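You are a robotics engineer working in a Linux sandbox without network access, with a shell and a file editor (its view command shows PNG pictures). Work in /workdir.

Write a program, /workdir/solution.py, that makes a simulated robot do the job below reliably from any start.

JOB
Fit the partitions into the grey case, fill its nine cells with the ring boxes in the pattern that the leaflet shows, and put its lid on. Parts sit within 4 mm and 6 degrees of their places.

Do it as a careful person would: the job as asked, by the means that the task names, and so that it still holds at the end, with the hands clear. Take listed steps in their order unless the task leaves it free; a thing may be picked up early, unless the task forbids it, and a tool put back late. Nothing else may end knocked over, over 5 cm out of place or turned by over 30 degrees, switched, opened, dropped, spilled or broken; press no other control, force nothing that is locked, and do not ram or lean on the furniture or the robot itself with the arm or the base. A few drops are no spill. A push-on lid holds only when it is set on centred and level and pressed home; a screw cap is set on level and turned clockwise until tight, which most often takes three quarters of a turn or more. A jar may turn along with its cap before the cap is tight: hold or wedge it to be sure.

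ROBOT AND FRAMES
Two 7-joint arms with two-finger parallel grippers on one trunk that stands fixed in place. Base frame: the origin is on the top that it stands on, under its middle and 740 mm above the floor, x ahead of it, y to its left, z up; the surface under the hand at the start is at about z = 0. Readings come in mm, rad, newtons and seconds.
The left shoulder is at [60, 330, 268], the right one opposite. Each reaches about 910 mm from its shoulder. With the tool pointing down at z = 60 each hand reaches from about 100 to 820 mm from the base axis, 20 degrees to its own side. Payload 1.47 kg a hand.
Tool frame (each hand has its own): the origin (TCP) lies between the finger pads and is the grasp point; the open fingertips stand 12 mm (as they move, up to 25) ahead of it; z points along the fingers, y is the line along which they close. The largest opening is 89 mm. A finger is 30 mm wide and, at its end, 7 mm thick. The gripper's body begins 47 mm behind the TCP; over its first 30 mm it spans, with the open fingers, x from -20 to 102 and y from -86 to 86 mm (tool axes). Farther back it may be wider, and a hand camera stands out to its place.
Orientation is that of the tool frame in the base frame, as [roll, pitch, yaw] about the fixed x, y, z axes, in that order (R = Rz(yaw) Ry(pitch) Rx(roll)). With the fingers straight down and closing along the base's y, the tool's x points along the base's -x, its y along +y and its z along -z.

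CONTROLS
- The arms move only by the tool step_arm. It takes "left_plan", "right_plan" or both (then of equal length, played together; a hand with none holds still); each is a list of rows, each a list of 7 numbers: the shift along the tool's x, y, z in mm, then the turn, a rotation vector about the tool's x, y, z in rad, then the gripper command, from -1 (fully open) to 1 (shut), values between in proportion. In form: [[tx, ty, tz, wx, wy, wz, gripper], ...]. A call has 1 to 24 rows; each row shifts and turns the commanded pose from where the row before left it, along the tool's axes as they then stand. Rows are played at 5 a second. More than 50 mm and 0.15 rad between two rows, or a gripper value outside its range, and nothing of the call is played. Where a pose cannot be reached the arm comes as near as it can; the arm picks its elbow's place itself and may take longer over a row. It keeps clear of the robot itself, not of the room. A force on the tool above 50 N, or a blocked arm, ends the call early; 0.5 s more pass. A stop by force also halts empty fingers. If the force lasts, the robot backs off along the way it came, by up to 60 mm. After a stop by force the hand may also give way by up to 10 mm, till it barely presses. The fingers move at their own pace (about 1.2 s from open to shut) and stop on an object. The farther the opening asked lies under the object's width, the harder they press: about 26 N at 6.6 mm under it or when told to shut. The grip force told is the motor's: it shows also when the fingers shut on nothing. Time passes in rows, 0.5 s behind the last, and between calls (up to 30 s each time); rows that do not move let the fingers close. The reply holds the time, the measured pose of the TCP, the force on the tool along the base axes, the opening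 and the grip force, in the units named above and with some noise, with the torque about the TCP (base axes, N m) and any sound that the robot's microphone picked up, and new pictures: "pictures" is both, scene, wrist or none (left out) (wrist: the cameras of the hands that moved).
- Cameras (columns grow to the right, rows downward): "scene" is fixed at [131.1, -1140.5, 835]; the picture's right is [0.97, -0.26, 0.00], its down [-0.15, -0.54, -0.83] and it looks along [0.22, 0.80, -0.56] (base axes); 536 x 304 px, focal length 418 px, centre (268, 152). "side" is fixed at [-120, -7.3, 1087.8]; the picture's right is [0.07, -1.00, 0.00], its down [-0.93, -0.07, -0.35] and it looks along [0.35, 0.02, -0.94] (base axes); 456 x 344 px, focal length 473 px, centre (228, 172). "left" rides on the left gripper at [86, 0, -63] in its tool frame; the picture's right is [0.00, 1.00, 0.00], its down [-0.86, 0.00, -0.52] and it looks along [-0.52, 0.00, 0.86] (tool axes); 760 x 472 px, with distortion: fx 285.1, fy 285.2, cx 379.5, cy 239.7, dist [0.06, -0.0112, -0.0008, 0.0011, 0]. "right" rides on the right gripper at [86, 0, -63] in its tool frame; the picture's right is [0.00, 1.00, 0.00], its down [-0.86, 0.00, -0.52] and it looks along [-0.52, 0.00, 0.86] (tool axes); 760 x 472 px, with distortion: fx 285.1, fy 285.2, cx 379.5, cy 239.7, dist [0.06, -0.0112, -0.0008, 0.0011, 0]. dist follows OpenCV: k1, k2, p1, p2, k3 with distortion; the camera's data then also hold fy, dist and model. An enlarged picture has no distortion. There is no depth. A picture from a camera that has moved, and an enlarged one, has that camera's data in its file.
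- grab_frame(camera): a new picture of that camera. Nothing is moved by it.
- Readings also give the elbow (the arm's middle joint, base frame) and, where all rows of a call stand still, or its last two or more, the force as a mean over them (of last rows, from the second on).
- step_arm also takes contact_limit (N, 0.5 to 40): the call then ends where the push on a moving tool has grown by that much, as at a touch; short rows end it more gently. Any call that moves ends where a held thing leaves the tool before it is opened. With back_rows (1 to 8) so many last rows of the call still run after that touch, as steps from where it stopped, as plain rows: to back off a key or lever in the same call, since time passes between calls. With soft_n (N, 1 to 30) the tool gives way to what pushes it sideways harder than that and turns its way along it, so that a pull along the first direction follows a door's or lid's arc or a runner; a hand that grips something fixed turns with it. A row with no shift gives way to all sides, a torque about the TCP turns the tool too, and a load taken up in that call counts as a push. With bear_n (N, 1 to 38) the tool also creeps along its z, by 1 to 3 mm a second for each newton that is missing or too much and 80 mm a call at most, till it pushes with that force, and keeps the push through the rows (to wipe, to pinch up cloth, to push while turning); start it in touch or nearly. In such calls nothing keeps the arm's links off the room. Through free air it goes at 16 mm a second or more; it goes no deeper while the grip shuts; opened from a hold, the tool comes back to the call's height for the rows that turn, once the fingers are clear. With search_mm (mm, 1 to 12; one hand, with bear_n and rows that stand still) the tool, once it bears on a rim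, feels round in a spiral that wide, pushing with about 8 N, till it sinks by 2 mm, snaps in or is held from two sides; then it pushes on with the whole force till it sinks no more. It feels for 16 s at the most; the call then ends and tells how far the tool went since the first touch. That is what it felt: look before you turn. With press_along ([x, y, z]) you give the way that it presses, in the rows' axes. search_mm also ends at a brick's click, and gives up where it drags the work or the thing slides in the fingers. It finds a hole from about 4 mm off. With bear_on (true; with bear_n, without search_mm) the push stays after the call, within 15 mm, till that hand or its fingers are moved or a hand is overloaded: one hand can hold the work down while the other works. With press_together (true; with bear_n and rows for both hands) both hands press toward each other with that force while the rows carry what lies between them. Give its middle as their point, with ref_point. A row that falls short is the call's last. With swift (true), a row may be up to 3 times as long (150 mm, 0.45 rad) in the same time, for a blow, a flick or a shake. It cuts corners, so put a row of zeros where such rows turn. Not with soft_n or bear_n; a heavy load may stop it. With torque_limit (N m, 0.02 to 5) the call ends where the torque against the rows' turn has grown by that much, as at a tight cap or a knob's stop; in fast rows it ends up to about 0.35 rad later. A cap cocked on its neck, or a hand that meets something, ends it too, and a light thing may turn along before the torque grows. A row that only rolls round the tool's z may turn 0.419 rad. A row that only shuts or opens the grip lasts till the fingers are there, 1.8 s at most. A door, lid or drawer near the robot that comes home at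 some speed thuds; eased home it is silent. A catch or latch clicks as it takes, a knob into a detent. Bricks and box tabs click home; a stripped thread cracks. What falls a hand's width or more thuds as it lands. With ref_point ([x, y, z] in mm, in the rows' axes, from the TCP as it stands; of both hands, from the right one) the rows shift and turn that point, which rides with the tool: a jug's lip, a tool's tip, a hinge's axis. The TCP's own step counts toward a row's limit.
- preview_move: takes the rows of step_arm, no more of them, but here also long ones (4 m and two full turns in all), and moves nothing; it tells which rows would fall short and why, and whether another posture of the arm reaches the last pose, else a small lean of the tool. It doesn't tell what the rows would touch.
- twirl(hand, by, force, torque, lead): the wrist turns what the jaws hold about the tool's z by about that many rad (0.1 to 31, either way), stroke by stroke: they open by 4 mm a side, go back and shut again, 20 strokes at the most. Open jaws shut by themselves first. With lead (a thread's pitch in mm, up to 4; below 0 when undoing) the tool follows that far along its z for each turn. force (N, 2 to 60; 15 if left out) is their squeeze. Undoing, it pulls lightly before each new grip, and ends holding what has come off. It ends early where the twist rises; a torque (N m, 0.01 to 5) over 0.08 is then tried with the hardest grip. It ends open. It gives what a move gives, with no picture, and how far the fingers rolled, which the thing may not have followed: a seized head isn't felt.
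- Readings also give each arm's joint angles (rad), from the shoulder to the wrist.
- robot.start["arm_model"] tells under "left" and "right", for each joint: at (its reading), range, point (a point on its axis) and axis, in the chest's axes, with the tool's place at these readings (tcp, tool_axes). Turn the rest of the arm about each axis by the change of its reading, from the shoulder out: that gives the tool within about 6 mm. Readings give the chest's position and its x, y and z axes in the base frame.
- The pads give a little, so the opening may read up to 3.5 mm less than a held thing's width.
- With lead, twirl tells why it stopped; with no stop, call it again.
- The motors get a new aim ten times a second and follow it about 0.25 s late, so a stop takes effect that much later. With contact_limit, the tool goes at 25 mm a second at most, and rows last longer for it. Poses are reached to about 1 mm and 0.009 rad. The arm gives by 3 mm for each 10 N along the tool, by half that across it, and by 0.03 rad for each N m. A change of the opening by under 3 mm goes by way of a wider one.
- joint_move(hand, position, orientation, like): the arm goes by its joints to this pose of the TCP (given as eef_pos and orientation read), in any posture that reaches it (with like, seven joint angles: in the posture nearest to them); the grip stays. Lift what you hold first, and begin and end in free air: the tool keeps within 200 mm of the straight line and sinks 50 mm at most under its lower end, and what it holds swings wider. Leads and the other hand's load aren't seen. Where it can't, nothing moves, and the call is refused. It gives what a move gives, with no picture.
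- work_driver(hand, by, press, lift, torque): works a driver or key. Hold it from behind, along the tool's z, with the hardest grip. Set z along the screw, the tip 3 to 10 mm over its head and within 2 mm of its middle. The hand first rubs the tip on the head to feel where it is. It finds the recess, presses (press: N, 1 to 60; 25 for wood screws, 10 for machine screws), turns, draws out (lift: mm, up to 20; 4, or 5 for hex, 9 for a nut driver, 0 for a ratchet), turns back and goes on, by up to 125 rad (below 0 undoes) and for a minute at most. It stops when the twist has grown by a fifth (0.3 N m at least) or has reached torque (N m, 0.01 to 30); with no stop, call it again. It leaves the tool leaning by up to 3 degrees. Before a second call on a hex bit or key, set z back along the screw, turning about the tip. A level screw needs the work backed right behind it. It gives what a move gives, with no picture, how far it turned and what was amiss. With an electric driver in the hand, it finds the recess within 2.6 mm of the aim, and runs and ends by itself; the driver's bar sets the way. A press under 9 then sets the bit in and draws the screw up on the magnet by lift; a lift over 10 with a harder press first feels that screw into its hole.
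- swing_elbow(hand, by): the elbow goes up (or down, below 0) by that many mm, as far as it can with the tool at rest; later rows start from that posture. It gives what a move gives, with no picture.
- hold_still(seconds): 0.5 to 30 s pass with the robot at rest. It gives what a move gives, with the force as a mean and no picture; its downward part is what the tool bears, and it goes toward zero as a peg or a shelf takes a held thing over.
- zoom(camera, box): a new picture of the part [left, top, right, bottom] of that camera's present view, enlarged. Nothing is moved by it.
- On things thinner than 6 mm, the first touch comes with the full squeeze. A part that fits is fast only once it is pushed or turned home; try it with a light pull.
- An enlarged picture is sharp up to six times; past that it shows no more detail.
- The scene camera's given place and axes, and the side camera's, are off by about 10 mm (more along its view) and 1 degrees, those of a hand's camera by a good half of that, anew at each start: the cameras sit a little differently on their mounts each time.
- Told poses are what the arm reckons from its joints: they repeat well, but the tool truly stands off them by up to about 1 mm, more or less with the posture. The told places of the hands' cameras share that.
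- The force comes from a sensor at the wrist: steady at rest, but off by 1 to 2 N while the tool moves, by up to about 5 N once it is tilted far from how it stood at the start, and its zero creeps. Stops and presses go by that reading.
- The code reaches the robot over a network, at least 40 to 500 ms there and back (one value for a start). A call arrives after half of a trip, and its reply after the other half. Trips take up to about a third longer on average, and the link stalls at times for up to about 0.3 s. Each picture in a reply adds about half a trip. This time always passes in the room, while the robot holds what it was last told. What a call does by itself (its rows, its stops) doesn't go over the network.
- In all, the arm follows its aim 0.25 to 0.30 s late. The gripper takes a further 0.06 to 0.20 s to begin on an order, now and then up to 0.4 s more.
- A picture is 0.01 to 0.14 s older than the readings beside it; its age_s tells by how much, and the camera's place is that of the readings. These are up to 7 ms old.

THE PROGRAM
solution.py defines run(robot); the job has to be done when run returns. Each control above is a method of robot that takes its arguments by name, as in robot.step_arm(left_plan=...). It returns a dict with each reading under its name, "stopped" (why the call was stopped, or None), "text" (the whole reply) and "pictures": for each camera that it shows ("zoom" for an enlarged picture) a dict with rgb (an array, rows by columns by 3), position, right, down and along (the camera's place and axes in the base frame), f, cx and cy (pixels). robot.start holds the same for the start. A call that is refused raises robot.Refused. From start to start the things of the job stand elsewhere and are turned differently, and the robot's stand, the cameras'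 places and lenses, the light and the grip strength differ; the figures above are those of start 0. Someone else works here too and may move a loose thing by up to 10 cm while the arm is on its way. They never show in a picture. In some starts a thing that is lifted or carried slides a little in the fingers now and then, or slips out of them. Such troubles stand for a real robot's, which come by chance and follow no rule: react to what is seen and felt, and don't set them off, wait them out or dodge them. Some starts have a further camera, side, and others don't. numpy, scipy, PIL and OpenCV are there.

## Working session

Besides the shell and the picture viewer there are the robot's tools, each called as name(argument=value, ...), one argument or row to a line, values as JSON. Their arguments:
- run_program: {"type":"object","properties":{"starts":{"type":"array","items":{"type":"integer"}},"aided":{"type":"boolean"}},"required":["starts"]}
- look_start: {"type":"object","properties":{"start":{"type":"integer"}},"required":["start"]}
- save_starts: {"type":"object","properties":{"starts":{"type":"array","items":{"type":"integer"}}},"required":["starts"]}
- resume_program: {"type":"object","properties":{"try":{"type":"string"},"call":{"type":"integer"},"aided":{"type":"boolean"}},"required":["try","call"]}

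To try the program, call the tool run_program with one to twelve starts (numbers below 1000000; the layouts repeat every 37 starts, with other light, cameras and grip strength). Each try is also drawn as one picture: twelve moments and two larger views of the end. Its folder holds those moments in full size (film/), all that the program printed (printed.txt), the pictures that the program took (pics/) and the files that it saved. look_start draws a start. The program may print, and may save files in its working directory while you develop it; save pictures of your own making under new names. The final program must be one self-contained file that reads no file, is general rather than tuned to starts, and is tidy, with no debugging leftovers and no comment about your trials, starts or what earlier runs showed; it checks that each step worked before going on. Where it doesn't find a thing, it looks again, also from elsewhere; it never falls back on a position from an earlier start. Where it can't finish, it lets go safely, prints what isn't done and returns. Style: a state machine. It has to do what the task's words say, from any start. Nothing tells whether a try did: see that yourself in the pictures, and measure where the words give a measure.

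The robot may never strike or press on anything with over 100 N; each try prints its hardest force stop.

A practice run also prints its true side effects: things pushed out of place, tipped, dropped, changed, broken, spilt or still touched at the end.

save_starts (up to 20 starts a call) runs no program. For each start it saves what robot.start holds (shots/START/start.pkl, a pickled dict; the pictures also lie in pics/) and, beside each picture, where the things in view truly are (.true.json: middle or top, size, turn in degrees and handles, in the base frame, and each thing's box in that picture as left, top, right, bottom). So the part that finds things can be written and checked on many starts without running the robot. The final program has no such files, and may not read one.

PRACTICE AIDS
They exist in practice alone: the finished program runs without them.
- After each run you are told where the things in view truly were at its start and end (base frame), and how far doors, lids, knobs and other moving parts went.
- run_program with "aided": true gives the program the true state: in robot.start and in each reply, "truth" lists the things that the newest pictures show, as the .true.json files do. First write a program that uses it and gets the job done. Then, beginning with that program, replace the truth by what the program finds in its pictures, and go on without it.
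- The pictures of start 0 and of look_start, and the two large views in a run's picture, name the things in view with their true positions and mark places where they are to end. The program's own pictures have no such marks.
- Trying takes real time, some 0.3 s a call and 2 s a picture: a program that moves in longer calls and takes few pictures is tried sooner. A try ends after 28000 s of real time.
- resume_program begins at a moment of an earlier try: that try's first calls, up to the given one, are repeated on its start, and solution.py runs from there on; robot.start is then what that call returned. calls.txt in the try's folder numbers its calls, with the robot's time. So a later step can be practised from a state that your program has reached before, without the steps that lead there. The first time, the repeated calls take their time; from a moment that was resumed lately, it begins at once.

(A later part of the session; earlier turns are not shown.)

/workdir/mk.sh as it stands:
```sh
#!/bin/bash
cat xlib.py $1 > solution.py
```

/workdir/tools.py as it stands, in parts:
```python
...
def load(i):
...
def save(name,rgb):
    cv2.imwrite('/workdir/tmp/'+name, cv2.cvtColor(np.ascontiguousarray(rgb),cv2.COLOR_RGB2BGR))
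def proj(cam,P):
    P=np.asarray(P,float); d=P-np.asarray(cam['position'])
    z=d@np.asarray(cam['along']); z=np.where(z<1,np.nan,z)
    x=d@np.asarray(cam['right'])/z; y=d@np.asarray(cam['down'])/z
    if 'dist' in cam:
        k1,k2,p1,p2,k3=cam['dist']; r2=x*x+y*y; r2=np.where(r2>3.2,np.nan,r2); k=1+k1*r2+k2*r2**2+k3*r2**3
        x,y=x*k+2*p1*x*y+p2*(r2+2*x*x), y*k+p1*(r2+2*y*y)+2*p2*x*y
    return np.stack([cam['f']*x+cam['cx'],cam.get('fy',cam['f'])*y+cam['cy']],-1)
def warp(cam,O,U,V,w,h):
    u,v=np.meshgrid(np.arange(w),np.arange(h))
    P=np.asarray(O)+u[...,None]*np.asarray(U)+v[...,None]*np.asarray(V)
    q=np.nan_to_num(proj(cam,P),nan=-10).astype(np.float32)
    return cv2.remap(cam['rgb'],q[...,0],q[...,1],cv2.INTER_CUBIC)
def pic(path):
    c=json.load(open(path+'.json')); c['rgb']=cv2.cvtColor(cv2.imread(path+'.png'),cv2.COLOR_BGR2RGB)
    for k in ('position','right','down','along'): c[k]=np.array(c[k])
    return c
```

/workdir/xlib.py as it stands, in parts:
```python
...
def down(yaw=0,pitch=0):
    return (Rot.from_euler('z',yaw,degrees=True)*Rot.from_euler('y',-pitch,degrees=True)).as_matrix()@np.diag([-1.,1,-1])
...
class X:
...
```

```bash
cd /workdir; head -66 runs/006_start2/printed.txt | cut -c1-260 | grep -v '^right_\|^chest\|^left_[ocmwg]' | head -36; python3 -c "
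import pickle,numpy as np
from scipy.spatial.transform import Rotation as Rot
am,log=pickle.load(open('runs/006_start2/log.pkl','rb'))
np.set_printoptions(precision=3,suppress=True,linewidth=200)
def fk(m,q):
    R=np.eye(3);t=np.zeros(3);pts=[];axs=[]
    for i in range(7):
        a=np.array(m['axis'][i]);a/=np.linalg.norm(a);p=np.array(m['point'][i])
        pts.append(R@p+t);axs.append(R@a)
        Ri=Rot.from_rotvec(a*(q[i]-m['at'][i])).as_matrix()
        t=t+R@(p-Ri@p);R=R@Ri
    return R@np.array(m['tcp'])+t+[0,0,268],R@np.array(m['tool_axes']).T,np.array(pts)+[0,0,268],np.array(axs)
for h in ('left','right'):
    p,R,pts,axs=fk(am[h],np.zeros(7));print(h,p,R,pts,axs,sep='\n')
e=[fk(am[h],r[h+'_joint angles'])[0]-r[h+'_eef_pos'] for h,r in log]
print(np.abs(e).max(0))
"
```

```text
right [400, -400, 250] 0 -> [399.6, -400.6, 249.3] [0.929, -0.771, -0.892, 2.358, -0.586, 1.37, -2.808] [-16.1, -498.9, 501.0] None 3.1 
left [400, 100, 120] 0 -> [400.3, 100.4, 119.4] [0.737, -0.031, -0.143, 2.416, -0.007, 0.757, -2.541] [97.0, 306.9, 562.1] None 5.8 
left [365, -110, 120] 0 -> [364.2, -110.9, 120.5] [0.92, 0.34, 0.052, 1.923, -0.024, 0.881, -2.157] [146.9, 210.8, 527.0] None 8.9 
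left [365, -110, 120] -90 -> [364.7, -109.4, 120.7] [-0.141, 1.124, 1.517, 1.847, -1.15, 1.4, -3.06] [329.9, 316.1, 392.0] None 16.5 
left [150, 170, 120] -90 -> [263.0, -8.8, 118.0] [-0.517, 1.084, 1.735, 2.374, -1.117, 1.335, -2.889] [306.8, 410.9, 413.1] stopped in row 2 (left hand): the arm was blocked (upper arm on something outside); the commanded pose is now the measured one 22.3 
left [150, 170, 120] -150 -> [227.9, -1.4, 114.2] [-0.503, 1.1, 1.772, 2.449, -1.126, 1.354, -3.025] [310.1, 407.7, 410.0] stopped in row 2 (left hand): the arm was blocked (upper arm on something outside); the commanded pose is now the measured one 27.9 
left [210, -120, 120] -90 -> [210.5, -120.1, 120.0] [-0.042, 1.004, 1.56, 2.087, -1.068, 1.299, -2.742] [308.9, 287.9, 425.0] None 30.5 
left [350, 280, 120] -90 -> [261.6, -2.2, 113.9] [-0.525, 1.063, 1.726, 2.382, -1.096, 1.33, -2.902] [304.0, 412.1, 417.9] stopped in row 2 (left hand): the arm was blocked (upper arm on something outside); the commanded pose is now the measured one 38.4 
left [350, 280, 120] 0 -> [288.1, 10.7, 110.8] [-0.588, 1.04, 1.702, 2.367, -1.077, 1.306, -2.737] [295.9, 424.9, 422.0] None 44.9 
left [350, 280, 120] 90 -> [382.4, -17.8, 118.1] [-0.483, 0.862, 1.489, 2.11, -0.932, 1.152, -1.815] [284.0, 387.9, 455.1] None 55.8 
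left [470, 150, 120] 0 -> [400.3, 14.5, 122.3] [-0.602, 0.773, 1.496, 2.162, -0.866, 1.091, -1.916] [261.0, 404.1, 474.9] stopped in row 2 (left hand): the arm was blocked (forearm on something outside); the commanded pose is now the measured one 59.2 
left [400, 100, 120] 0 -> [398.0, 13.4, 123.9] [-0.606, 0.771, 1.503, 2.166, -0.864, 1.089, -1.913] [260.1, 405.0, 476.1] stopped in row 2 (left hand): the arm was blocked (forearm on something outside); the commanded pose is now the measured one 60.4 
left [365, -110, 120] 0 -> [365.6, -110.4, 120.2] [-0.065, 0.794, 1.258, 1.868, -0.84, 1.143, -1.639] [282.9, 294.1, 461.9] None 63.9 
left [365, -110, 120] 90 -> [364.6, -110.1, 120.1] [0.077, 0.579, 1.021, 1.899, -0.588, 1.0, -0.204] [240.2, 271.2, 498.0] None 72.1 
left [400, 100, 120] 0 -> [388.8, 35.3, 122.9] [-0.693, 0.529, 1.499, 2.267, -0.675, 0.946, -1.473] [210.0, 385.9, 519.0] stopped in row 1 (left hand): the arm was blocked (forearm on something outside); the commanded pose is now the measured one 80.0 
t: 81.3
left_eef_pos: [387.5, 35.0, 123.5]
left_joint angles: [-0.698, 0.586, 1.524, 2.264, -0.74, 0.984, -1.429]
left_elbow: [219.0, 395.1, 511.0]
left hand out of reach, approached as far as the arm can: row 1
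the left forearm leant on something, up to 25 N
hardest press of base, trunk or arm so far: 184 N
stops so far: 23
stopped (left hand): the arm was blocked (forearm on something outside); the commanded pose is now the measured one
left [400, 110, 120] 0 -> [386.9, 33.5, 125.6] [-0.703, 0.585, 1.534, 2.265, -0.745, 0.984, -1.447] [219.2, 396.0, 511.0] stopped in row 1 (left hand): the arm was blocked (forearm on something outside); the commanded pose is now the measured one 85.1 
left [365, -110, 120] 0 -> [365.8, -109.4, 120.4] [-0.061, 0.773, 1.243, 1.874, -0.819, 1.127, -1.646] [279.0, 294.1, 465.9] None 88.6 
left [400, 100, 120] 0 -> [387.0, 25.0, 121.4] [-0.642, 0.576, 1.48, 2.243, -0.717, 0.972, -1.876] [221.9, 386.0, 510.9] stopped in row 3 (left hand): the arm was blocked (forearm on something outside); the commanded pose is now the measured one 93.2 
JM left [350, 280, 200] -90 -> [350.4, 279.4, 200.1] [-0.974, -1.059, 0.916, 2.588, 0.771, 1.431, 1.028] [-40.1, 108.0, 438.9] None 98.3 
JM left [350, 280, 200] -90 -> [350.0, 280.5, 200.3] [-1.358, -1.555, 0.963, 2.532, 1.044, 1.888, 0.728] [40.1, 35.2, 303.1] None 100.0 
left [350, 280, 120] -90 -> [350.0, 279.4, 119.7] [-1.049, -1.115, 1.176, 2.707, 1.03, 1.319, 0.939] [-25.0, 85.0, 415.1] None 102.3 
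JM left [400, 200, 300] 0 -> [399.9, 200.5, 300.1] [0.328, -0.391, 0.028, 2.218, 0.014, 1.314, -2.793] [-0.2, 348.9, 559.1] None 107.6 
right [365, -110, 120] 0 -> [365.4, -109.7, 120.3] [1.405, -0.195, -0.782, 2.529, -0.202, 0.764, -2.36] [93.2, -356.2, 563.0] None 112.2 
right [365, -110, 120] 90 -> [365.3, -109.9, 120.2] [2.44, -1.974, -1.126, 2.396, -1.539, 2.155, -3.061] [303.0, -474.2, 173.9] None 119.6 
right [330, -365, 120] 90 -> [354.4, -142.4, 122.7] [2.358, -2.028, -1.096, 2.477, -1.511, 2.22, -3.06] [287.0, -489.9, 160.2] None 123.1 
right [229, -365, 120] 90 -> [325.3, -183.3, 124.8] [2.187, -2.019, -1.094, 2.606, -1.407, 2.213, -3.061] [257.0, -526.8, 162.8] None 126.6 
right [330, -365, 120] 0 -> [330.7, -365.0, 120.3] [1.251, -1.651, -1.173, 2.733, -1.234, 1.805, -2.272] [14.0, -624.0, 265.0] None 132.9 
left
[ -40.874  329.914 1150.208]
[[-1.  0. -0.]
 [-0. -1. -0.]
 [-0. -0.  1.]]
[[  60.     330.     268.   ]
 [  60.     330.     268.   ]
 [  59.966  329.993  561.012]
 [ 112.521  329.982  561.028]
 [  35.078  330.017  903.492]
 [  35.078  330.017  903.492]
 [ -40.939  329.975 1000.508]]
[[ 0.  0. -1.]
 [-0.  1.  0.]
 [ 0.  0. -1.]
 [ 0.  1. -0.]
 [-0.  0. -1.]
 [-0.  1. -0.]
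 [ 0.  0. -1.]]
right
[ -40.923 -329.973 1150.315]
[[-1. -0. -0.]
 [ 0. -1.  0.]
 [-0.  0.  1.]]
[[  60.    -330.     268.   ]
 [  60.    -330.     268.   ]
 [  60.061 -330.042  561.052]
 [ 112.51  -329.994  561.001]
 [  34.999 -329.997  903.552]
 [  34.999 -329.997  903.552]
 [ -40.932 -329.965 1000.515]]
[[ 0.  0.  1.]
 [ 0.  1.  0.]
 [ 0. -0.  1.]
 [ 0.  1.  0.]
 [-0.  0.  1.]
 [ 0.  1. -0.]
 [-0.  0.  1.]]
[0.997 0.73  0.726]
```

```bash
cd /workdir; mkdir -p src; cat > src/a_geom.py <<'E'
"""Packs the ring box case: partitions, nine ring boxes, lid."""
import itertools
import math

import cv2
import numpy as np
from scipy.optimize import least_squares
from scipy.spatial.transform import Rotation

# Lengths are in mm, angles in rad, places in the base frame unless a name says otherwise.

UP = np.array([0.0, 0.0, 1.0])


# ---------------------------------------------------------------- poses

def rot(vector):
    return cv2.Rodrigues(np.asarray(vector, float).reshape(3, 1))[0]


def rotvec(matrix):
    return Rotation.from_matrix(matrix).as_rotvec()


def pose(position=(0, 0, 0), matrix=None):
    result = np.eye(4)
    result[:3, 3] = position
    if matrix is not None:
        result[:3, :3] = matrix
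    return result


def flat_pose(x, y, z, yaw):
    return pose((x, y, z), rot((0, 0, yaw)))


def nudge(six):
    """The pose made of a shift and a rotation vector."""
    return pose(six[:3], rot(six[3:6]))


def inverse(p):
    return pose(-p[:3, :3].T @ p[:3, 3], p[:3, :3].T)


def apply(p, points):
    return np.asarray(points, float) @ p[:3, :3].T + p[:3, 3]


def shifted(p, shift):
    return pose(p[:3, 3] + shift, p[:3, :3])


def raised(p, height):
    return shifted(p, UP * height)


def yaw_of(p):
    return math.atan2(p[1, 0], p[0, 0])


def tilt_of(p):
    return math.acos(min(1.0, max(-1.0, p[2, 2])))


def wrap(angle, period=2 * math.pi):
    return (angle + period / 2) % period - period / 2


def apart(a, b):
    """Distance and angle between two poses."""
    return np.linalg.norm(a[:3, 3] - b[:3, 3]), np.linalg.norm(rotvec(a[:3, :3].T @ b[:3, :3]))


def tool_down(yaw, lean=0.0):
    """Fingers down; the camera sits on the side opposite to yaw, and lean swings the fingers away from it."""
    return rot((0, 0, yaw)) @ rot((0, -lean, 0)) @ np.diag([-1.0, 1.0, -1.0])


def line_points(a, b, spacing):
    a, b = np.asarray(a, float), np.asarray(b, float)
    count = max(2, int(round(np.linalg.norm(b - a) / spacing)) + 1)
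    return a + np.linspace(0, 1, count)[:, None] * (b - a)


def rectangle(half_x, half_y, z):
    return np.array([[half_x, half_y, z], [-half_x, half_y, z], [-half_x, -half_y, z], [half_x, -half_y, z]], float)

E
cat > t_meas.py <<'E'
from tools import *
exec(open('src/a_geom.py').read())
np.set_printoptions(precision=3,suppress=True,linewidth=200)
def corr(c,six):
    T=pose(c['position'],np.array([c['right'],c['down'],c['along']]).T)
    U,_,Vt=np.linalg.svd(T[:3,:3]);T[:3,:3]=U@Vt
    T=T@nudge(six); d=dict(c); d['position']=T[:3,3]; d['right'],d['down'],d['along']=T[:3,:3].T
    return d
def samp(im,q): 
    q=np.nan_to_num(q,nan=-10).astype(np.float32)
    return cv2.remap(im,q[...,0],q[...,1],cv2.INTER_LINEAR,borderValue=np.nan)
if __name__=='__main__':
    V=[pic('runs/005_start0/pics/'+n) for n in ('063_right','067_right','072_right','076_right','079_right','085_right','092_right')]
    x=np.array([0,0,0,0,0,0,365,-10,0,85.5,103.5,26.])
    for rng in (9,6,3,2,2):
        obs=[]
        for c in V:
            cc=corr(c,x[:6]); L=cv2.GaussianBlur(c['rgb'].astype(np.float32).min(2),(0,0),0.7)
            T=flat_pose(x[6],x[7],0,x[8]); Rr=rectangle(1,1,1)
            for k in range(4):
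                a,b=Rr[k],Rr[(k+1)%4]; out=(a+b)/2*[1,1,0]
                if (apply(inverse(T),cc['position'])@out)>abs(x[9:12]@out)-2: continue
                U=line_points(a,b,0.05)[2:-2]; P=apply(T,U*x[9:12])
                q=proj(cc,P); t=proj(cc,P+apply(T,(b-a)*0.1)-T[:3,3])-q; n=np.stack([t[:,1],-t[:,0]],1); n/=np.linalg.norm(n,axis=1)[:,None]
                n*=np.sign(((proj(cc,P+T[:3,:3]@out)-q)*n).sum(1))[:,None]
                s=np.arange(-rng-1,rng+1.01,0.5); pr=samp(L,q[:,None]+n[:,None]*s[None,:,None])
                g=pr[:,:-2]-pr[:,2:]; ok=np.isfinite(g).all(1)&(pr.min(1)>25); g=np.nan_to_num(g); i=g[:,1:-1].argmax(1)+1; r=np.arange(len(i))
                d=0.5*(g[r,i-1]-g[r,i+1])/(g[r,i-1]-2*g[r,i]+g[r,i+1]-1e-9)
                ok&=g[r,i]>5
                e=q+n*(s[i+1]+0.5*d)[:,None]
                obs.append((c,U[ok],e[ok],n[ok]))
        def res(z):
            y=x.copy(); y[:len(z)]=z
            T=flat_pose(y[6],y[7],0,y[8])
            return np.concatenate([((proj(corr(c,y[:6]),apply(T,U*y[9:12]))-e)*n).sum(1) for c,U,e,n in obs])
        o=least_squares(res,x[:9] if rng>2 else x,loss='soft_l1',f_scale=0.5,x_scale='jac'); x[:len(o.x)]=o.x
        print(x,np.median(np.abs(o.fun)),len(o.fun))
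    k=0
    for c,U,e,n in obs: print(np.round([np.median(o.fun[k:k+len(U)]),np.std(o.fun[k:k+len(U)])],2),end=' '); k+=len(U)
    np.save('tmp/cal0.npy',x)
E
python3 t_meas.py
```

```text
[ -0.706   2.787  -2.094  -0.003  -0.006   0.01  365.575  -9.573   0.002  85.5   103.5    26.   ] 0.19384096384271365 686
[ -1.003   3.156  -2.074  -0.002  -0.005   0.008 365.63   -9.55    0.005  85.5   103.5    26.   ] 0.20037692223519699 752
[ -1.008   3.251  -2.017  -0.002  -0.005   0.007 365.648  -9.547   0.005  85.5   103.5    26.   ] 0.18999728242767525 750
[ -0.991   2.826  -1.428  -0.003  -0.005   0.007 365.648  -9.552   0.006  85.596 103.648  25.194] 0.16519762267580765 749
[ -1.031   2.859  -1.264  -0.003  -0.005   0.007 365.644  -9.56    0.005  85.574 103.631  25.081] 0.15978362020349557 748
[0.01 0.14] [-0.11  0.16] [0.06 0.13] [0.3  0.16] [0.03 0.19] [-0.04  0.14] [0.04 0.18] [0.07 0.18] [0.32 0.15] [-0.17  0.12] [-0.06  0.09] [0.22 0.14] [-0.39  0.13] [-0.29  0.13] [-0.01  0.31] [-0.01  0.12] [0.16 0.13] [ 0.41 12.41] [0.03 0.25] [0.16 0.12] [nan nan] [-0.4   0.13] [nan nan] [0.11 0.11] [-0.22  0.15] [-0.19  0.22] 
numpy/_core/fromnumeric.py:3860: RuntimeWarning: Mean of empty slice.
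  return _methods._mean(a, axis=axis, dtype=dtype,
numpy/_core/_methods.py:144: RuntimeWarning: invalid value encountered in scalar divide
  ret = ret.dtype.type(ret / rcount)
numpy/_core/_methods.py:222: RuntimeWarning: Degrees of freedom <= 0 for slice
  ret = _var(a, axis=axis, dtype=dtype, out=out, ddof=ddof,
numpy/_core/_methods.py:180: RuntimeWarning: invalid value encountered in divide
  arrmean = um.true_divide(arrmean, div, out=arrmean,
numpy/_core/_methods.py:214: RuntimeWarning: invalid value encountered in scalar divide
  ret = ret.dtype.type(ret / rcount)
```

```bash
cd /workdir; cat > e4.py <<'E'
def run(robot):
    x=X(robot)
    x.go('left',[330,330,330],down())
    def zoom_at(P,half=45):
        c=x.robot.grab_frame(camera='right')['pictures']['right'] if zoom_at.c is None else zoom_at.c
        zoom_at.c=c
        d=np.array(P)-c['position']; u=d@c['right']/(d@c['along']); v=d@c['down']/(d@c['along']); k=1+0.06*(u*u+v*v)
        u=c['f']*u*k+c['cx']; v=c['f']*v*k+c['cy']
        b=[int(max(0,u-half*1.6)),int(max(0,v-half)),int(min(760,u+half*1.6)),int(min(472,v+half))]
        robot.zoom(camera='right',box=b)
    def go(*a,**k):
        x.go('right',*a,**k); x.r=robot.hold_still(seconds=0.5); zoom_at.c=None
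    go([400,-10,150],down(-20))
    go([365,-10,60],down(-20,0))
    go([390,-10,60],down(-90,0))
    zoom_at([393,-111,15])
    go([393,-70,60],down(-90,0))
    zoom_at([393,-111,15])
    go([337,40,50],down(-90,0))
    zoom_at([337,91,15],60)
    zoom_at([283,91,15],60)
    go([337,40,130],down(-90,0))
    go([340,-265,130],down(-20,0))
    go([220,-265,80],down(-170,0))
    zoom_at([263,-231,20],60)
    go([260,-265,70],down(-180,15))
    zoom_at([263,-231,20],60)
    zoom_at([297,-237,15],60)
    go([260,-265,130],down(-180,15))
    go([420,-265,130],down(-90,0))
    go([498,-299,90],down(-90,0))
    zoom_at([498,-299,40],60)
    go([498,-299,90],down(-10,0))
    zoom_at([498,-299,40],60)
    go([400,-299,90],down(-10,20))
    zoom_at([391,-299,15],90)
E
./mk.sh e4.py
```

```text
(no output)
```

run_program(
  starts=[0],
  aided=true,
)

```text
start 0: the program ran to its end; ended at 52 s after 47 calls; force stops 0; side effects: none; picture: runs/007_start0/film.png
truly, at the start (base frame, mm): long partition middle [229.0, -265.0, 17.0], turned -90.0 degrees; short partition middle [297.0, -265.0, 17.0], turned -90.0 degrees; long partition middle [263.0, -265.0, 17.0], turned -90.0 degrees; short partition middle [331.0, -265.0, 17.0], turned -90.0 degrees; red ring box middle [192.0, 100.0, 20.0], turned 158.0 degrees; green ring box middle [206.0, 307.0, 20.0], turned 88.0 degrees; blue ring box middle [192.0, 10.0, 20.0], turned 109.0 degrees; cream ring box middle [381.0, 315.0, 20.0], turned -24.0 degrees; yellow ring box middle [405.0, 183.0, 20.0], turned -91.0 degrees; cream ring box middle [503.0, 338.0, 20.0], turned -121.0 degrees; blue ring box middle [161.0, 209.0, 20.0], turned -24.0 degrees; green ring box middle [187.0, -70.0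, 20.0], turned -120.0 degrees; red ring box middle [335.0, 399.0, 20.0], turned -38.0 degrees; window lid middle [498.0, -299.0, 24.0], turned 5.0 degrees; trade case middle [365.0, -10.0, 13.0], turned -90.0 degrees; case leaflet middle [578.0, 47.0, 133.0], turned -89.0 degrees
truly, at the end (base frame, mm): long partition middle [229.0, -265.0, 17.0], turned -90.0 degrees; short partition middle [297.0, -265.0, 17.0], turned -90.0 degrees; long partition middle [263.0, -265.0, 17.0], turned -90.0 degrees; short partition middle [331.0, -265.0, 17.0], turned -90.0 degrees; red ring box middle [192.0, 100.0, 20.0], turned 158.0 degrees; green ring box middle [206.0, 307.0, 20.0], turned 88.0 degrees; blue ring box middle [192.0, 10.0, 20.0], turned 109.0 degrees; cream ring box middle [381.0, 315.0, 20.0], turned -24.0 degrees; yellow ring box middle [405.0, 183.0, 20.0], turned -91.0 degrees; cream ring box middle [503.0, 338.0, 20.0], turned -121.0 degrees; blue ring box middle [161.0, 209.0, 20.0], turned -24.0 degrees; green ring box middle [187.0, -70.0, 20.0], turned -120.0 degrees; red ring box middle [335.0, 399.0, 20.0], turned -38.0 degrees; window lid middle [498.0, -299.0, 24.0], turned 5.0 degrees; keeper disc middle [445.0, -515.0, 8.0], turned -90.0 degrees; reel platter middle [340.0, -515.0, 12.0], turned -90.0 degrees
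left go [330 330 330] -> [330.0, 330.1, 329.5] [-3.14, 0.002, -3.14] F [-0.5, -0.1, -0.2] T [0.02, -0.06, -0.01] w 88.8 0.1 None t 1.3
right go [400 -10 150] -> [400.0, -9.6, 149.1] [-3.138, 0.002, 2.793] F [-0.1, 0.5, -0.3] T [-0.06, -0.05, -0.01] w 88.8 0.1 None t 3.1
right go [365 -10  60] -> [365.2, -10.9, 60.5] [-3.14, 0.002, 2.791] F [-0.1, -0.2, -0.2] T [0.02, -0.01, 0.0] w 88.8 0.1 None t 5.6
right go [390 -10  60] -> [390.1, -9.0, 59.2] [-3.14, 0.0, 1.572] F [0.0, 0.2, -0.5] T [-0.01, 0.0, -0.01] w 88.8 0.2 None t 9.6
right go [393 -70  60] -> [392.4, -70.3, 60.7] [3.138, 0.004, 1.573] F [-0.4, 0.5, 0.1] T [-0.03, -0.04, 0.01] w 88.8 0.0 None t 12.6
right go [337  40  50] -> [336.8, 40.7, 50.3] [-3.14, -0.002, 1.569] F [-0.2, 0.6, -0.4] T [-0.07, -0.03, 0.01] w 88.8 0.1 None t 15.9
right go [337  40 130] -> [337.6, 39.8, 130.4] [-3.14, -0.004, 1.57] F [-0.4, 0.5, -0.4] T [-0.07, -0.05, 0.0] w 88.8 0.1 None t 19.2
right go [ 340 -265  130] -> [339.9, -264.6, 131.0] [3.14, 0.004, 2.796] F [-0.6, 0.7, -0.3] T [-0.1, -0.07, 0.01] w 88.8 0.1 None t 23.1
right go [ 220 -265   80] -> [219.4, -264.8, 80.8] [-3.136, 0.002, 0.171] F [0.1, 0.3, -0.5] T [-0.03, 0.02, 0.01] w 88.8 0.1 None t 29.2
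right go [ 260 -265   70] -> [260.0, -265.1, 69.7] [-3.14, 0.264, 0.0] F [-0.2, 0.2, -0.2] T [-0.03, 0.0, 0.0] w 88.8 0.1 None t 32.5
right go [ 260 -265  130] -> [259.9, -265.0, 130.1] [-3.14, 0.258, 0.0] F [0.0, 0.3, -0.8] T [-0.04, 0.03, 0.01] w 88.8 0.1 None t 35.7
right go [ 420 -265  130] -> [420.1, -264.6, 130.3] [-3.14, 0.007, 1.572] F [0.3, -0.3, -0.4] T [0.03, 0.05, 0.0] w 88.8 0.0 None t 40.2
right go [ 498 -299   90] -> [498.4, -298.4, 89.3] [-3.14, -0.002, 1.57] F [0.1, 0.1, -0.2] T [-0.02, 0.01, 0.0] w 88.8 0.2 None t 42.7
right go [ 498 -299   90] -> [497.7, -299.5, 89.5] [3.133, -0.002, 2.971] F [0.3, 0.1, -0.7] T [-0.01, 0.05, 0.01] w 88.8 0.1 None t 47.5
right go [ 400 -299   90] -> [400.3, -297.9, 91.0] [3.141, 0.353, 2.969] F [-0.8, 0.4, -0.4] T [-0.04, -0.12, 0.0] w 88.8 0.1 None t 50.6
```

```bash
cd /workdir; ls runs/007_start0/pics/*.png | xargs -n1 basename | tr '\n' ' '; cat > mont.py <<'E'
import sys,cv2,numpy as np
# mont.py out cols scale files...
out,cols,sc=sys.argv[1],int(sys.argv[2]),float(sys.argv[3])
w,h=int(760*sc),int(472*sc)
ims=[]
for f in sys.argv[4:]:
    im=cv2.resize(cv2.imread(f),(w,h),interpolation=cv2.INTER_AREA)
    cv2.putText(im,f.split('/')[-1][:-4],(3,14),0,0.45,(0,255,255)); ims.append(im)
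while len(ims)%cols: ims.append(ims[0]*0)
cv2.imwrite('/workdir/tmp/'+out,np.vstack([np.hstack(ims[i:i+cols]) for i in range(0,len(ims),cols)]))
E
python3 mont.py a.png 3 0.8 runs/007_start0/pics/*zoom.png
```

```text
000_left.png 000_right.png 000_scene.png 000_side.png 010_right.png 011_zoom.png 014_right.png 015_zoom.png 019_right.png 020_zoom.png 021_zoom.png 030_right.png 031_zoom.png 034_right.png 035_zoom.png 036_zoom.png 045_right.png 046_zoom.png 050_right.png 051_zoom.png 054_right.png 055_zoom.png 
```

View /workdir/tmp/a.png

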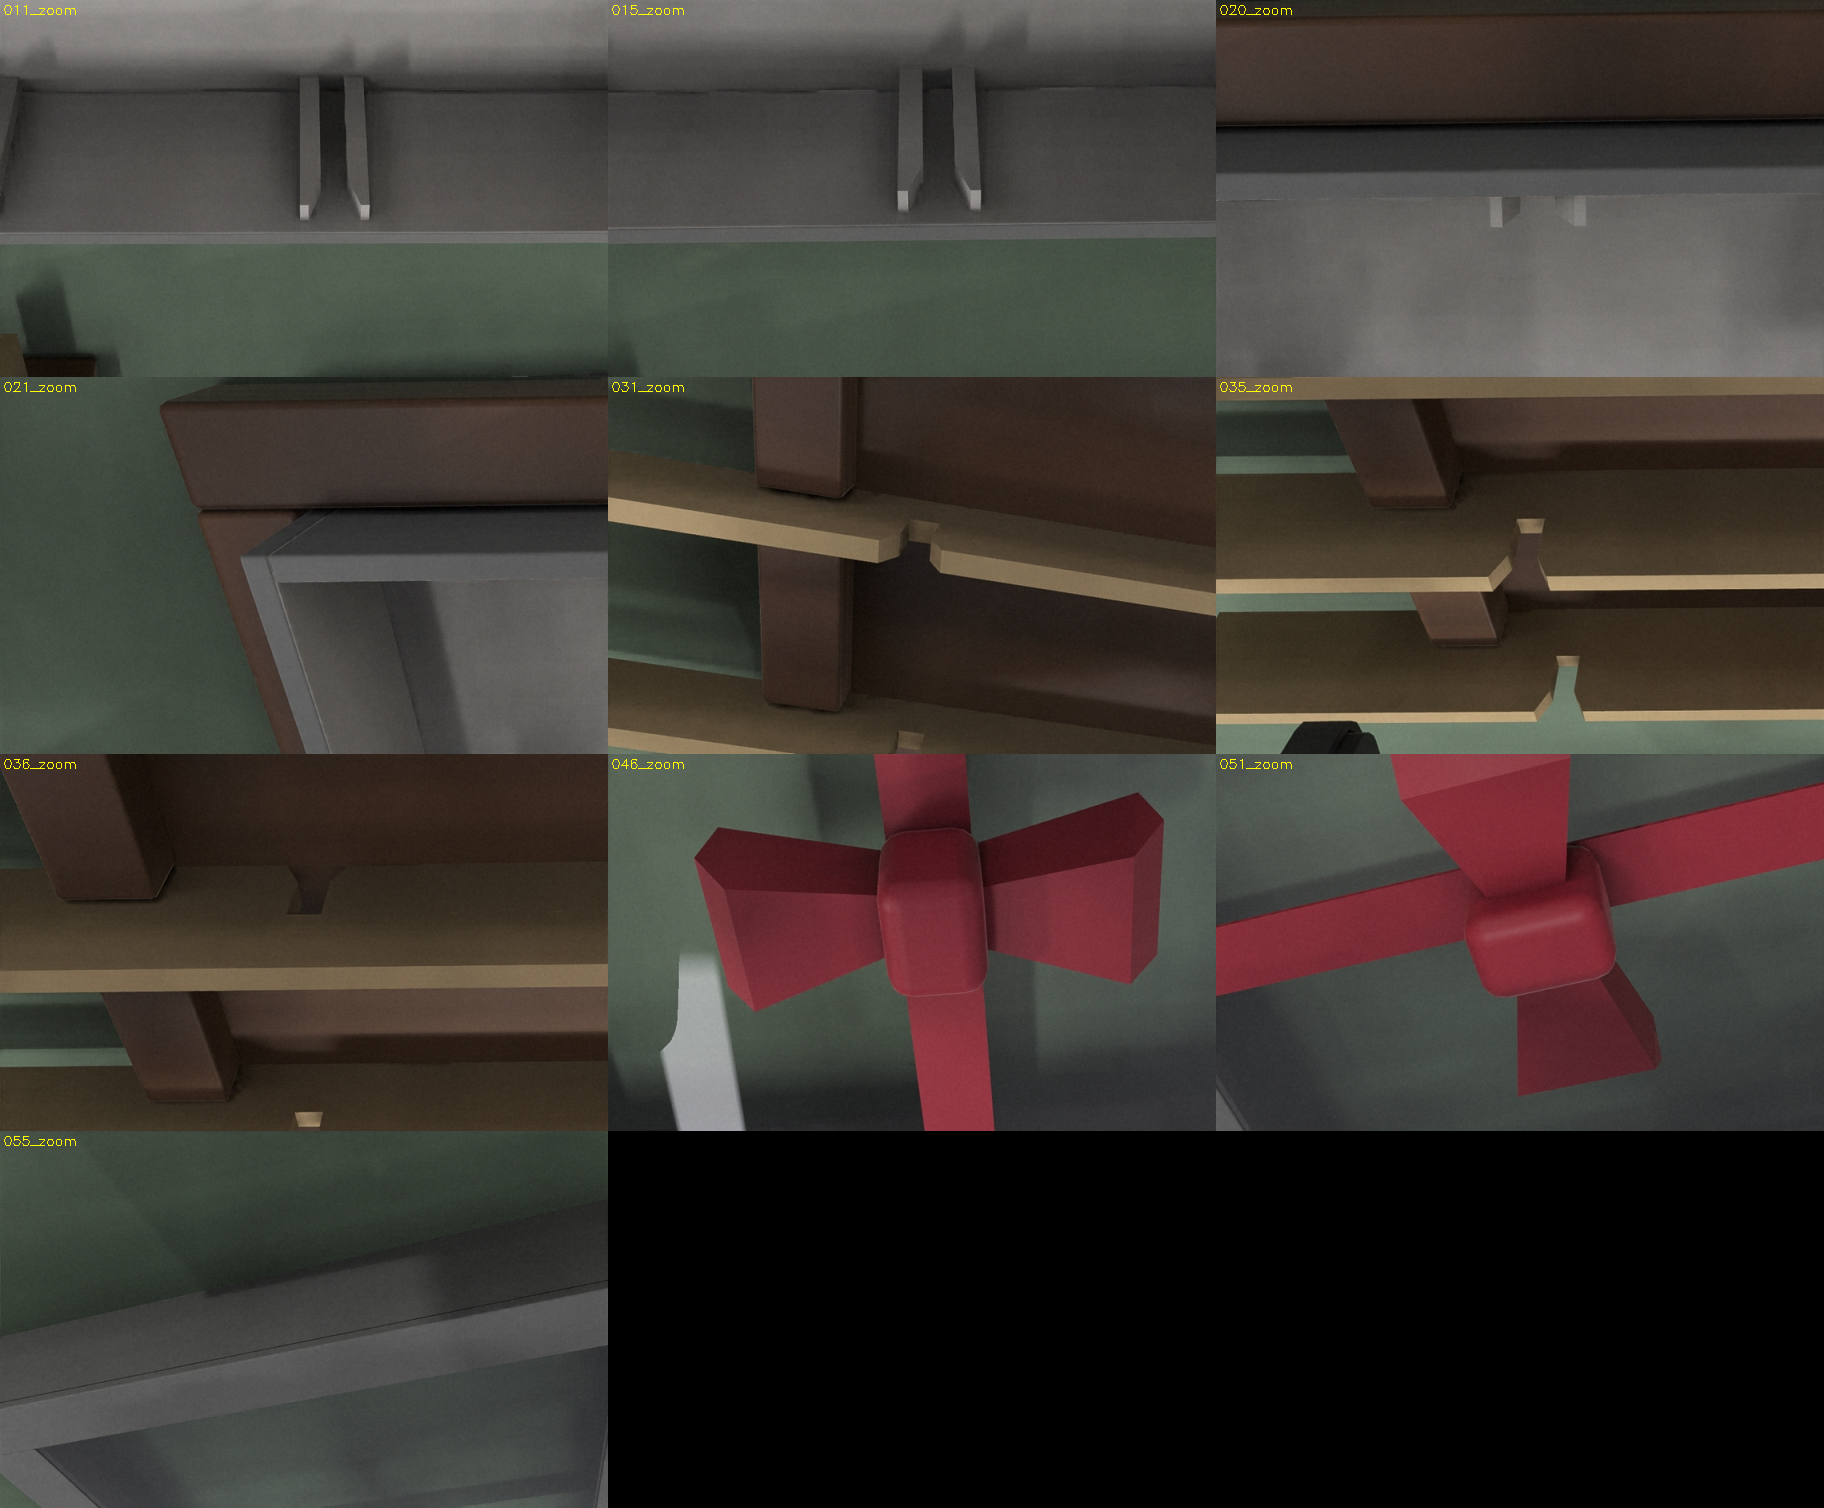

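```bash
cd /workdir; cat > t_m2.py <<'E'
from t_meas import *
x=np.load('tmp/cal0.npy'); x[2]=-2.0
def grid(c,T,O,U,V,w,h,s,lab):
    O=apply(T,O);U=T[:3,:3]@U;V=T[:3,:3]@V
    im=warp(c,O,U/s,V/s,w*s,h*s); im=np.clip(im*1.6,0,255).astype(np.uint8)
    for k in range(0,w,5): cv2.line(im,(k*s,0),(k*s,h*s),(255,255,0) if k%10==0 else (0,160,160)); 
    for k in range(0,h,5): cv2.line(im,(0,k*s),(w*s,k*s),(255,255,0) if k%10==0 else (0,160,160))
    cv2.putText(im,lab,(3,14),0,0.45,(255,255,255)); return im
P=lambda n:corr(pic('runs/007_start0/pics/'+n),x[:6])
C=flat_pose(x[6],x[7],0,x[8]); X,Y,Z=np.eye(3)
L=flat_pose(498.6,-298.5,0,np.radians(5.3))
I=np.eye(4)
ims=[grid(P('015_zoom'),C,[5,-97,30],X,-Z,50,35,10,'y=-97 x5.. z30..'),
grid(P('020_zoom'),C,[-50,120,26],X,-Y,50,35,10,'z=26 x-50.. y120..'),
grid(P('021_zoom'),C,[-100,120,26],X,-Y,50,35,10,'z=26 x-100.. y120..'),
grid(P('035_zoom'),I,[265.1,-255,35],Y,-Z,50,35,10,'long x=264.5 y-255.. z35..'),
grid(P('036_zoom'),I,[299.1,-255,35],Y,-Z,50,35,10,'short y-255.. z35..'),
grid(P('046_zoom'),L,[-10,-17.5,48],X,Y,50,35,10,'bow z=48 x-10.. y-17.5..'),
grid(P('046_zoom'),L,[-10,-9,55],X,-Z,50,35,10,'bow y=-9 x-10.. z55..'),
grid(P('051_zoom'),L,[-10,-17.5,48],X,Y,50,35,10,'bow z=48 x-10.. y-17.5..'),
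grid(P('055_zoom'),L,[-107,-25,35],Y,-Z,50,35,10,'lid x=-107 z35..')]
save('a.png',np.vstack([np.hstack(ims[k:k+3]) for k in (0,3,6)]))
E
python3 t_m2.py
```

```text
(no output)
```

View /workdir/tmp/a.png

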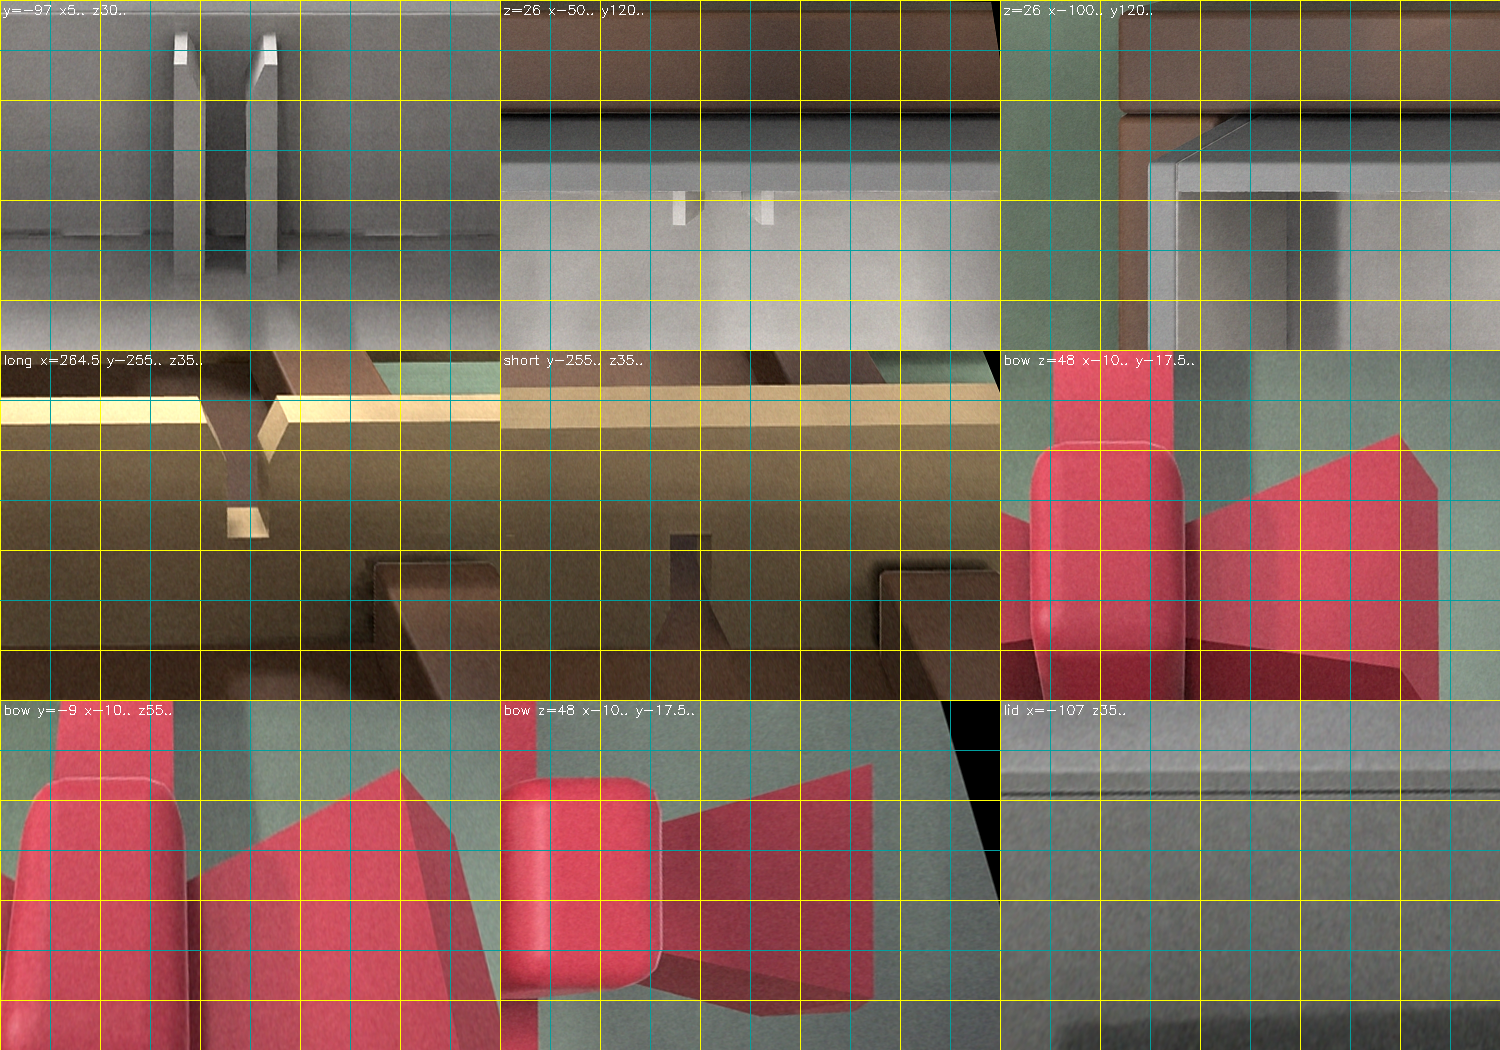

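```bash
cd /workdir; cat > src/b_kin.py <<'E'

# ---------------------------------------------------------------- arm kinematics

def turns(axis, angles):
    """A stack of rotations about y (axis 1) or z (axis 2)."""
    angles = np.asarray(angles, float)
    i, j = (axis + 1) % 3, (axis + 2) % 3
    result = np.zeros(angles.shape + (3, 3))
    result[..., axis, axis] = 1
    result[..., i, i] = result[..., j, j] = np.cos(angles)
    result[..., j, i] = np.sin(angles)
    result[..., i, j] = -result[..., j, i]
    return result


class Chain:
    """One arm. With all joints at zero it stands upright and its axes run along z, y, z, y, z, y, z."""

    def __init__(self, model, chest):
        frame, points, axes = pose(chest), [], []
        for point, axis, at in zip(model["point"], model["axis"], model["at"]):
            axis = np.array(axis) / np.linalg.norm(axis)
            points.append(apply(frame, point))
            axes.append(frame[:3, :3] @ axis)
            frame = frame @ pose(point) @ pose(matrix=rot(-axis * at)) @ pose(-np.array(point))
        plane = np.array([1.0, 0.0, 1.0])
        self.sign = np.array([np.sign(axis[2 - i % 2]) for i, axis in enumerate(axes)])
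        self.low, self.high = np.array(model["range"]).T
        self.shoulder = points[0]
        self.upper = (points[3] - points[0]) * plane
        self.fore = (points[4] - points[3]) * plane
        self.hand = (apply(frame, model["tcp"]) - points[4]) * plane
        self.mount = np.round(frame[:3, :3] @ np.array(model["tool_axes"]).T)

    def forward(self, joints):
        """Link rotations (n, 7, 3, 3) and the places of elbow, wrist and TCP for a stack of postures."""
        angles = np.atleast_2d(joints) * self.sign
        links = list(itertools.accumulate((turns(2 - i % 2, angles[:, i]) for i in range(7)), np.matmul))
        elbow = self.shoulder + links[2] @ self.upper
        wrist = elbow + links[3] @ self.fore
        return np.stack(links, 1), elbow, wrist, wrist + links[5] @ self.hand

    def tool(self, joints):
        links, _, _, tcp = self.forward(joints)
        return pose(tcp[0], links[0, 6] @ self.mount)

    def postures(self, target, margin=0.04):
        """All postures that reach the pose, sampled along the last joint."""
        last = np.arange(self.low[6], self.high[6], 0.025)
        sixth = target[:3, :3] @ self.mount.T @ turns(2, -last)
        span = target[:3, 3] - sixth @ self.hand - self.shoulder
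        length = np.linalg.norm(span, axis=1)
        along, hinge = span / length[:, None], sixth[:, :, 1]
        a, b = np.linalg.norm(self.upper), np.linalg.norm(self.fore)
        found = []
        with np.errstate(invalid="ignore", divide="ignore"):
            bend = (np.arccos((length ** 2 - a * a - b * b) / (2 * a * b))
                    + math.atan2(self.upper[0], self.upper[2]) - math.atan2(self.fore[0], self.fore[2]))
            inner = self.upper + turns(1, bend) @ self.fore
            slant = np.arctan2(inner[:, 0], inner[:, 2])
            overlap = (hinge * along).sum(1)
            size = np.sqrt(1 - overlap ** 2)
            first = (hinge - overlap[:, None] * along) / size[:, None]
            swivel = np.arccos(-overlap / (size * np.tan(bend - slant)))
            for side in (1, -1):
                across = np.cos(swivel)[:, None] * first + side * np.sin(swivel)[:, None] * np.cross(along, first)
                third = np.stack([across, np.cross(along, across), along], 2) @ turns(1, -slant)
                rest = (third @ turns(1, bend)).transpose(0, 2, 1) @ sixth
                for lean in (1, -1):
                    found.append(np.stack([
                        np.arctan2(lean * third[:, 1, 2], lean * third[:, 0, 2]), lean * np.arccos(third[:, 2, 2]),
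                        np.arctan2(lean * third[:, 2, 1], -lean * third[:, 2, 0]), bend,
                        np.arctan2(-rest[:, 0, 1], rest[:, 1, 1]), np.arctan2(-rest[:, 2, 0], rest[:, 2, 2]),
                        last], 1) * self.sign)
            found = np.concatenate(found)
            return found[((found > self.low + margin) & (found < self.high - margin)).all(1)]

    def follow(self, joints, target):
        """The posture that small joint steps lead to on the way to a nearby pose; None if it is out of reach."""
        joints = np.array(joints, float)
        for _ in range(40):
            links, elbow, wrist, tcp = (part[0] for part in self.forward(joints))
            error = np.r_[(target[:3, 3] - tcp) / 300, rotvec(target[:3, :3] @ (links[6] @ self.mount).T)]
            size = np.linalg.norm(error)
            if size < 2e-4:
                return joints
            axes = np.array([links[i][:, 2 - i % 2] for i in range(7)]) * self.sign[:, None]
            levers = tcp - np.array([self.shoulder] * 3 + [elbow, wrist, wrist, tcp])
            jacobian = np.hstack([np.cross(axes, levers) / 300, axes]).T
            joints += jacobian.T @ np.linalg.solve(jacobian @ jacobian.T + 1e-4 * np.eye(6), error * min(1, 0.12 / size))
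            if (joints < self.low).any() or (joints > self.high).any():
                break
        return None

E
cat > t_ik.py <<'E'
import pickle,time
exec(open('src/a_geom.py').read()+open('src/b_kin.py').read())
np.set_printoptions(precision=3,suppress=True,linewidth=200)
am,log=pickle.load(open('runs/006_start2/log.pkl','rb'))
ch={h:Chain(am[h],[0,0,268]) for h in am}
c=ch['left'];print(c.sign,c.upper,c.fore,c.hand,c.mount)
T=pose([400,100,60],tool_down(1.0,0.2)); t=time.time(); Q=c.postures(T); print(len(Q),time.time()-t, max(max(apart(c.tool(q),T)) for q in Q))
prev=None
for k,(h,r) in enumerate(log):
    q=np.array(r[h+'_joint angles'])
    if prev and prev[0]==h and not r['stopped'] and (k<12 or k>72):
        f=ch[h].follow(prev[1],ch[h].tool(q))
        if f is not None and k%2==0: print(k,h,q,q-f,np.abs(q-prev[1]).max().round(2))
    prev=(h,q)
E
python3 t_ik.py
```

```text
[-1.  1. -1.  1. -1.  1. -1.] [ 52.521  -0.    293.028] [-77.443   0.    342.463] [-75.952  -0.    246.716] [[-1.  0. -0.]
 [-0. -1. -0.]
 [-0. -0.  1.]]
283 0.0010924339294433594 1.365203906871383e-12
4 left [ 0.833  0.134 -0.026  2.213  0.003  0.798 -2.335] [-0.012 -0.     0.013 -0.    -0.002 -0.     0.002] 0.21
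6 left [ 0.911  0.339  0.059  1.927 -0.024  0.878 -2.525] [ 0.041 -0.001 -0.045  0.     0.019 -0.    -0.013] 0.37
76 right [ 1.623 -1.7   -1.162  2.719 -1.244  1.864 -2.679] [-0.094  0.195 -0.028  0.012  0.063 -0.192 -0.053] 0.28
78 right [ 1.251 -1.651 -1.173  2.733 -1.234  1.805 -2.272] [-0.03   0.066 -0.004  0.004  0.023 -0.064 -0.019] 0.19
80 right [ 1.204 -1.557 -1.176  2.745 -1.203  1.707 -1.583] [-0.001  0.002  0.     0.     0.001 -0.002 -0.001] 0.35
82 right [ 1.159 -1.456 -1.169  2.751 -1.157  1.614 -0.895] [ 0.002 -0.004 -0.    -0.    -0.001  0.003  0.001] 0.34
84 right [ 0.735 -1.726 -0.958  3.047 -0.976  1.777 -0.918] [ 0.005 -0.006 -0.002 -0.001 -0.003  0.006  0.004] 0.42
86 right [ 1.218 -1.332 -0.972  2.95  -0.941  1.449 -0.513] [ 0.018 -0.022 -0.012 -0.003 -0.014  0.022  0.014] 0.6
88 right [ 2.08  -0.813 -1.375  2.457 -0.916  1.117 -0.258] [ 0.002 -0.008 -0.    -0.001 -0.006  0.006  0.004] 0.34
90 right [ 1.639 -1.168 -1.103  2.501 -0.962  1.499 -1.218] [-0.003  0.006  0.     0.001  0.003 -0.005 -0.003] 0.49
92 right [ 1.482 -1.414 -0.965  2.332 -1.014  1.869 -2.21 ] [ 0. -0.  0. -0. -0.  0.  0.] 0.5
96 right [ 0.756 -0.949 -0.908  2.876  2.349 -1.124 -1.044] [-0.33   0.489  0.1   -0.075  0.205  0.417 -0.399] 2.75
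```

```bash
cd /workdir; cat > t_sk.py <<'E'
from tools import *
exec(open('src/a_geom.py').read()+open('src/b_kin.py').read())
import sys
# link index, origin (0 shoulder,1 elbow,2 wrist), local xyz, radius
B=eval(open('tmp/balls.txt').read())
ims=[]
for i,k in ((3,'side'),(7,'side'),(10,'side'),(15,'side'),(20,'side'),(17,'scene')):
    s,T=load(i); cam=s['pictures'][k]; S=1.5 if i not in (7,15) else 2.2
    im=cv2.resize(cam['rgb'],None,fx=S,fy=S,interpolation=cv2.INTER_CUBIC); cs=[]
    for h in ('left','right'):
        c=Chain(s['arm_model'][h],[0,0,268]); L,E,W,P=(a[0] for a in c.forward(s[h+'_joint angles']))
        O=[c.shoulder,E,W]
        for l,o,p,r in B:
            X=O[o]+L[l]@np.array(p,float); q=proj(cam,X)*S; z=(X-cam['position'])@cam['along']; cs.append(q)
            cv2.circle(im,tuple(int(v) for v in q),int(r*cam['f']/z*S),[(255,0,0),(0,200,0),(0,0,255),(255,0,255),(0,160,160),(255,128,0),(255,255,0)][l],1)
    for X,r in [((0,0,30),60),((-30,0,90),50),((-120,0,420),25),((-200,0,750),25)]:
        X=np.array(X,float);q=proj(cam,X)*S; z=(X-cam['position'])@cam['along']; cv2.circle(im,tuple(int(v) for v in q),int(r*cam['f']/z*S),(255,255,0),1)
    m=np.mean(cs,0); im=cv2.getRectSubPix(im,(620,500),(float(np.clip(m[0],310,im.shape[1]-310)),float(np.clip(m[1],250,max(250,im.shape[0]-250)))))
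    ims.append(im)
save('a.png',np.vstack([np.hstack(ims[:3]),np.hstack(ims[3:])]))
E
cat > tmp/balls.txt <<'E'
[(0,0,(0,0,-255),63),(0,0,(0,0,-130),48),(0,0,(0,0,0),50),(1,0,(0,75,0),52),(1,0,(0,60,90),50),(1,0,(0,0,170),48),(2,1,(-52,0,-70),48),(2,1,(0,0,0),48),(3,1,(0,-65,0),48),(3,1,(-60,-50,70),48),(3,1,(-77,0,150),45),(4,2,(0,30,-110),42),(4,2,(0,55,-50),35),(4,2,(0,55,0),40),(5,2,(0,0,0),42),(5,2,(-76,0,0),42),(5,2,(-76,0,80),42),(6,2,(0,0,0),2)]
E
python3 t_sk.py
```

```text
(no output)
```

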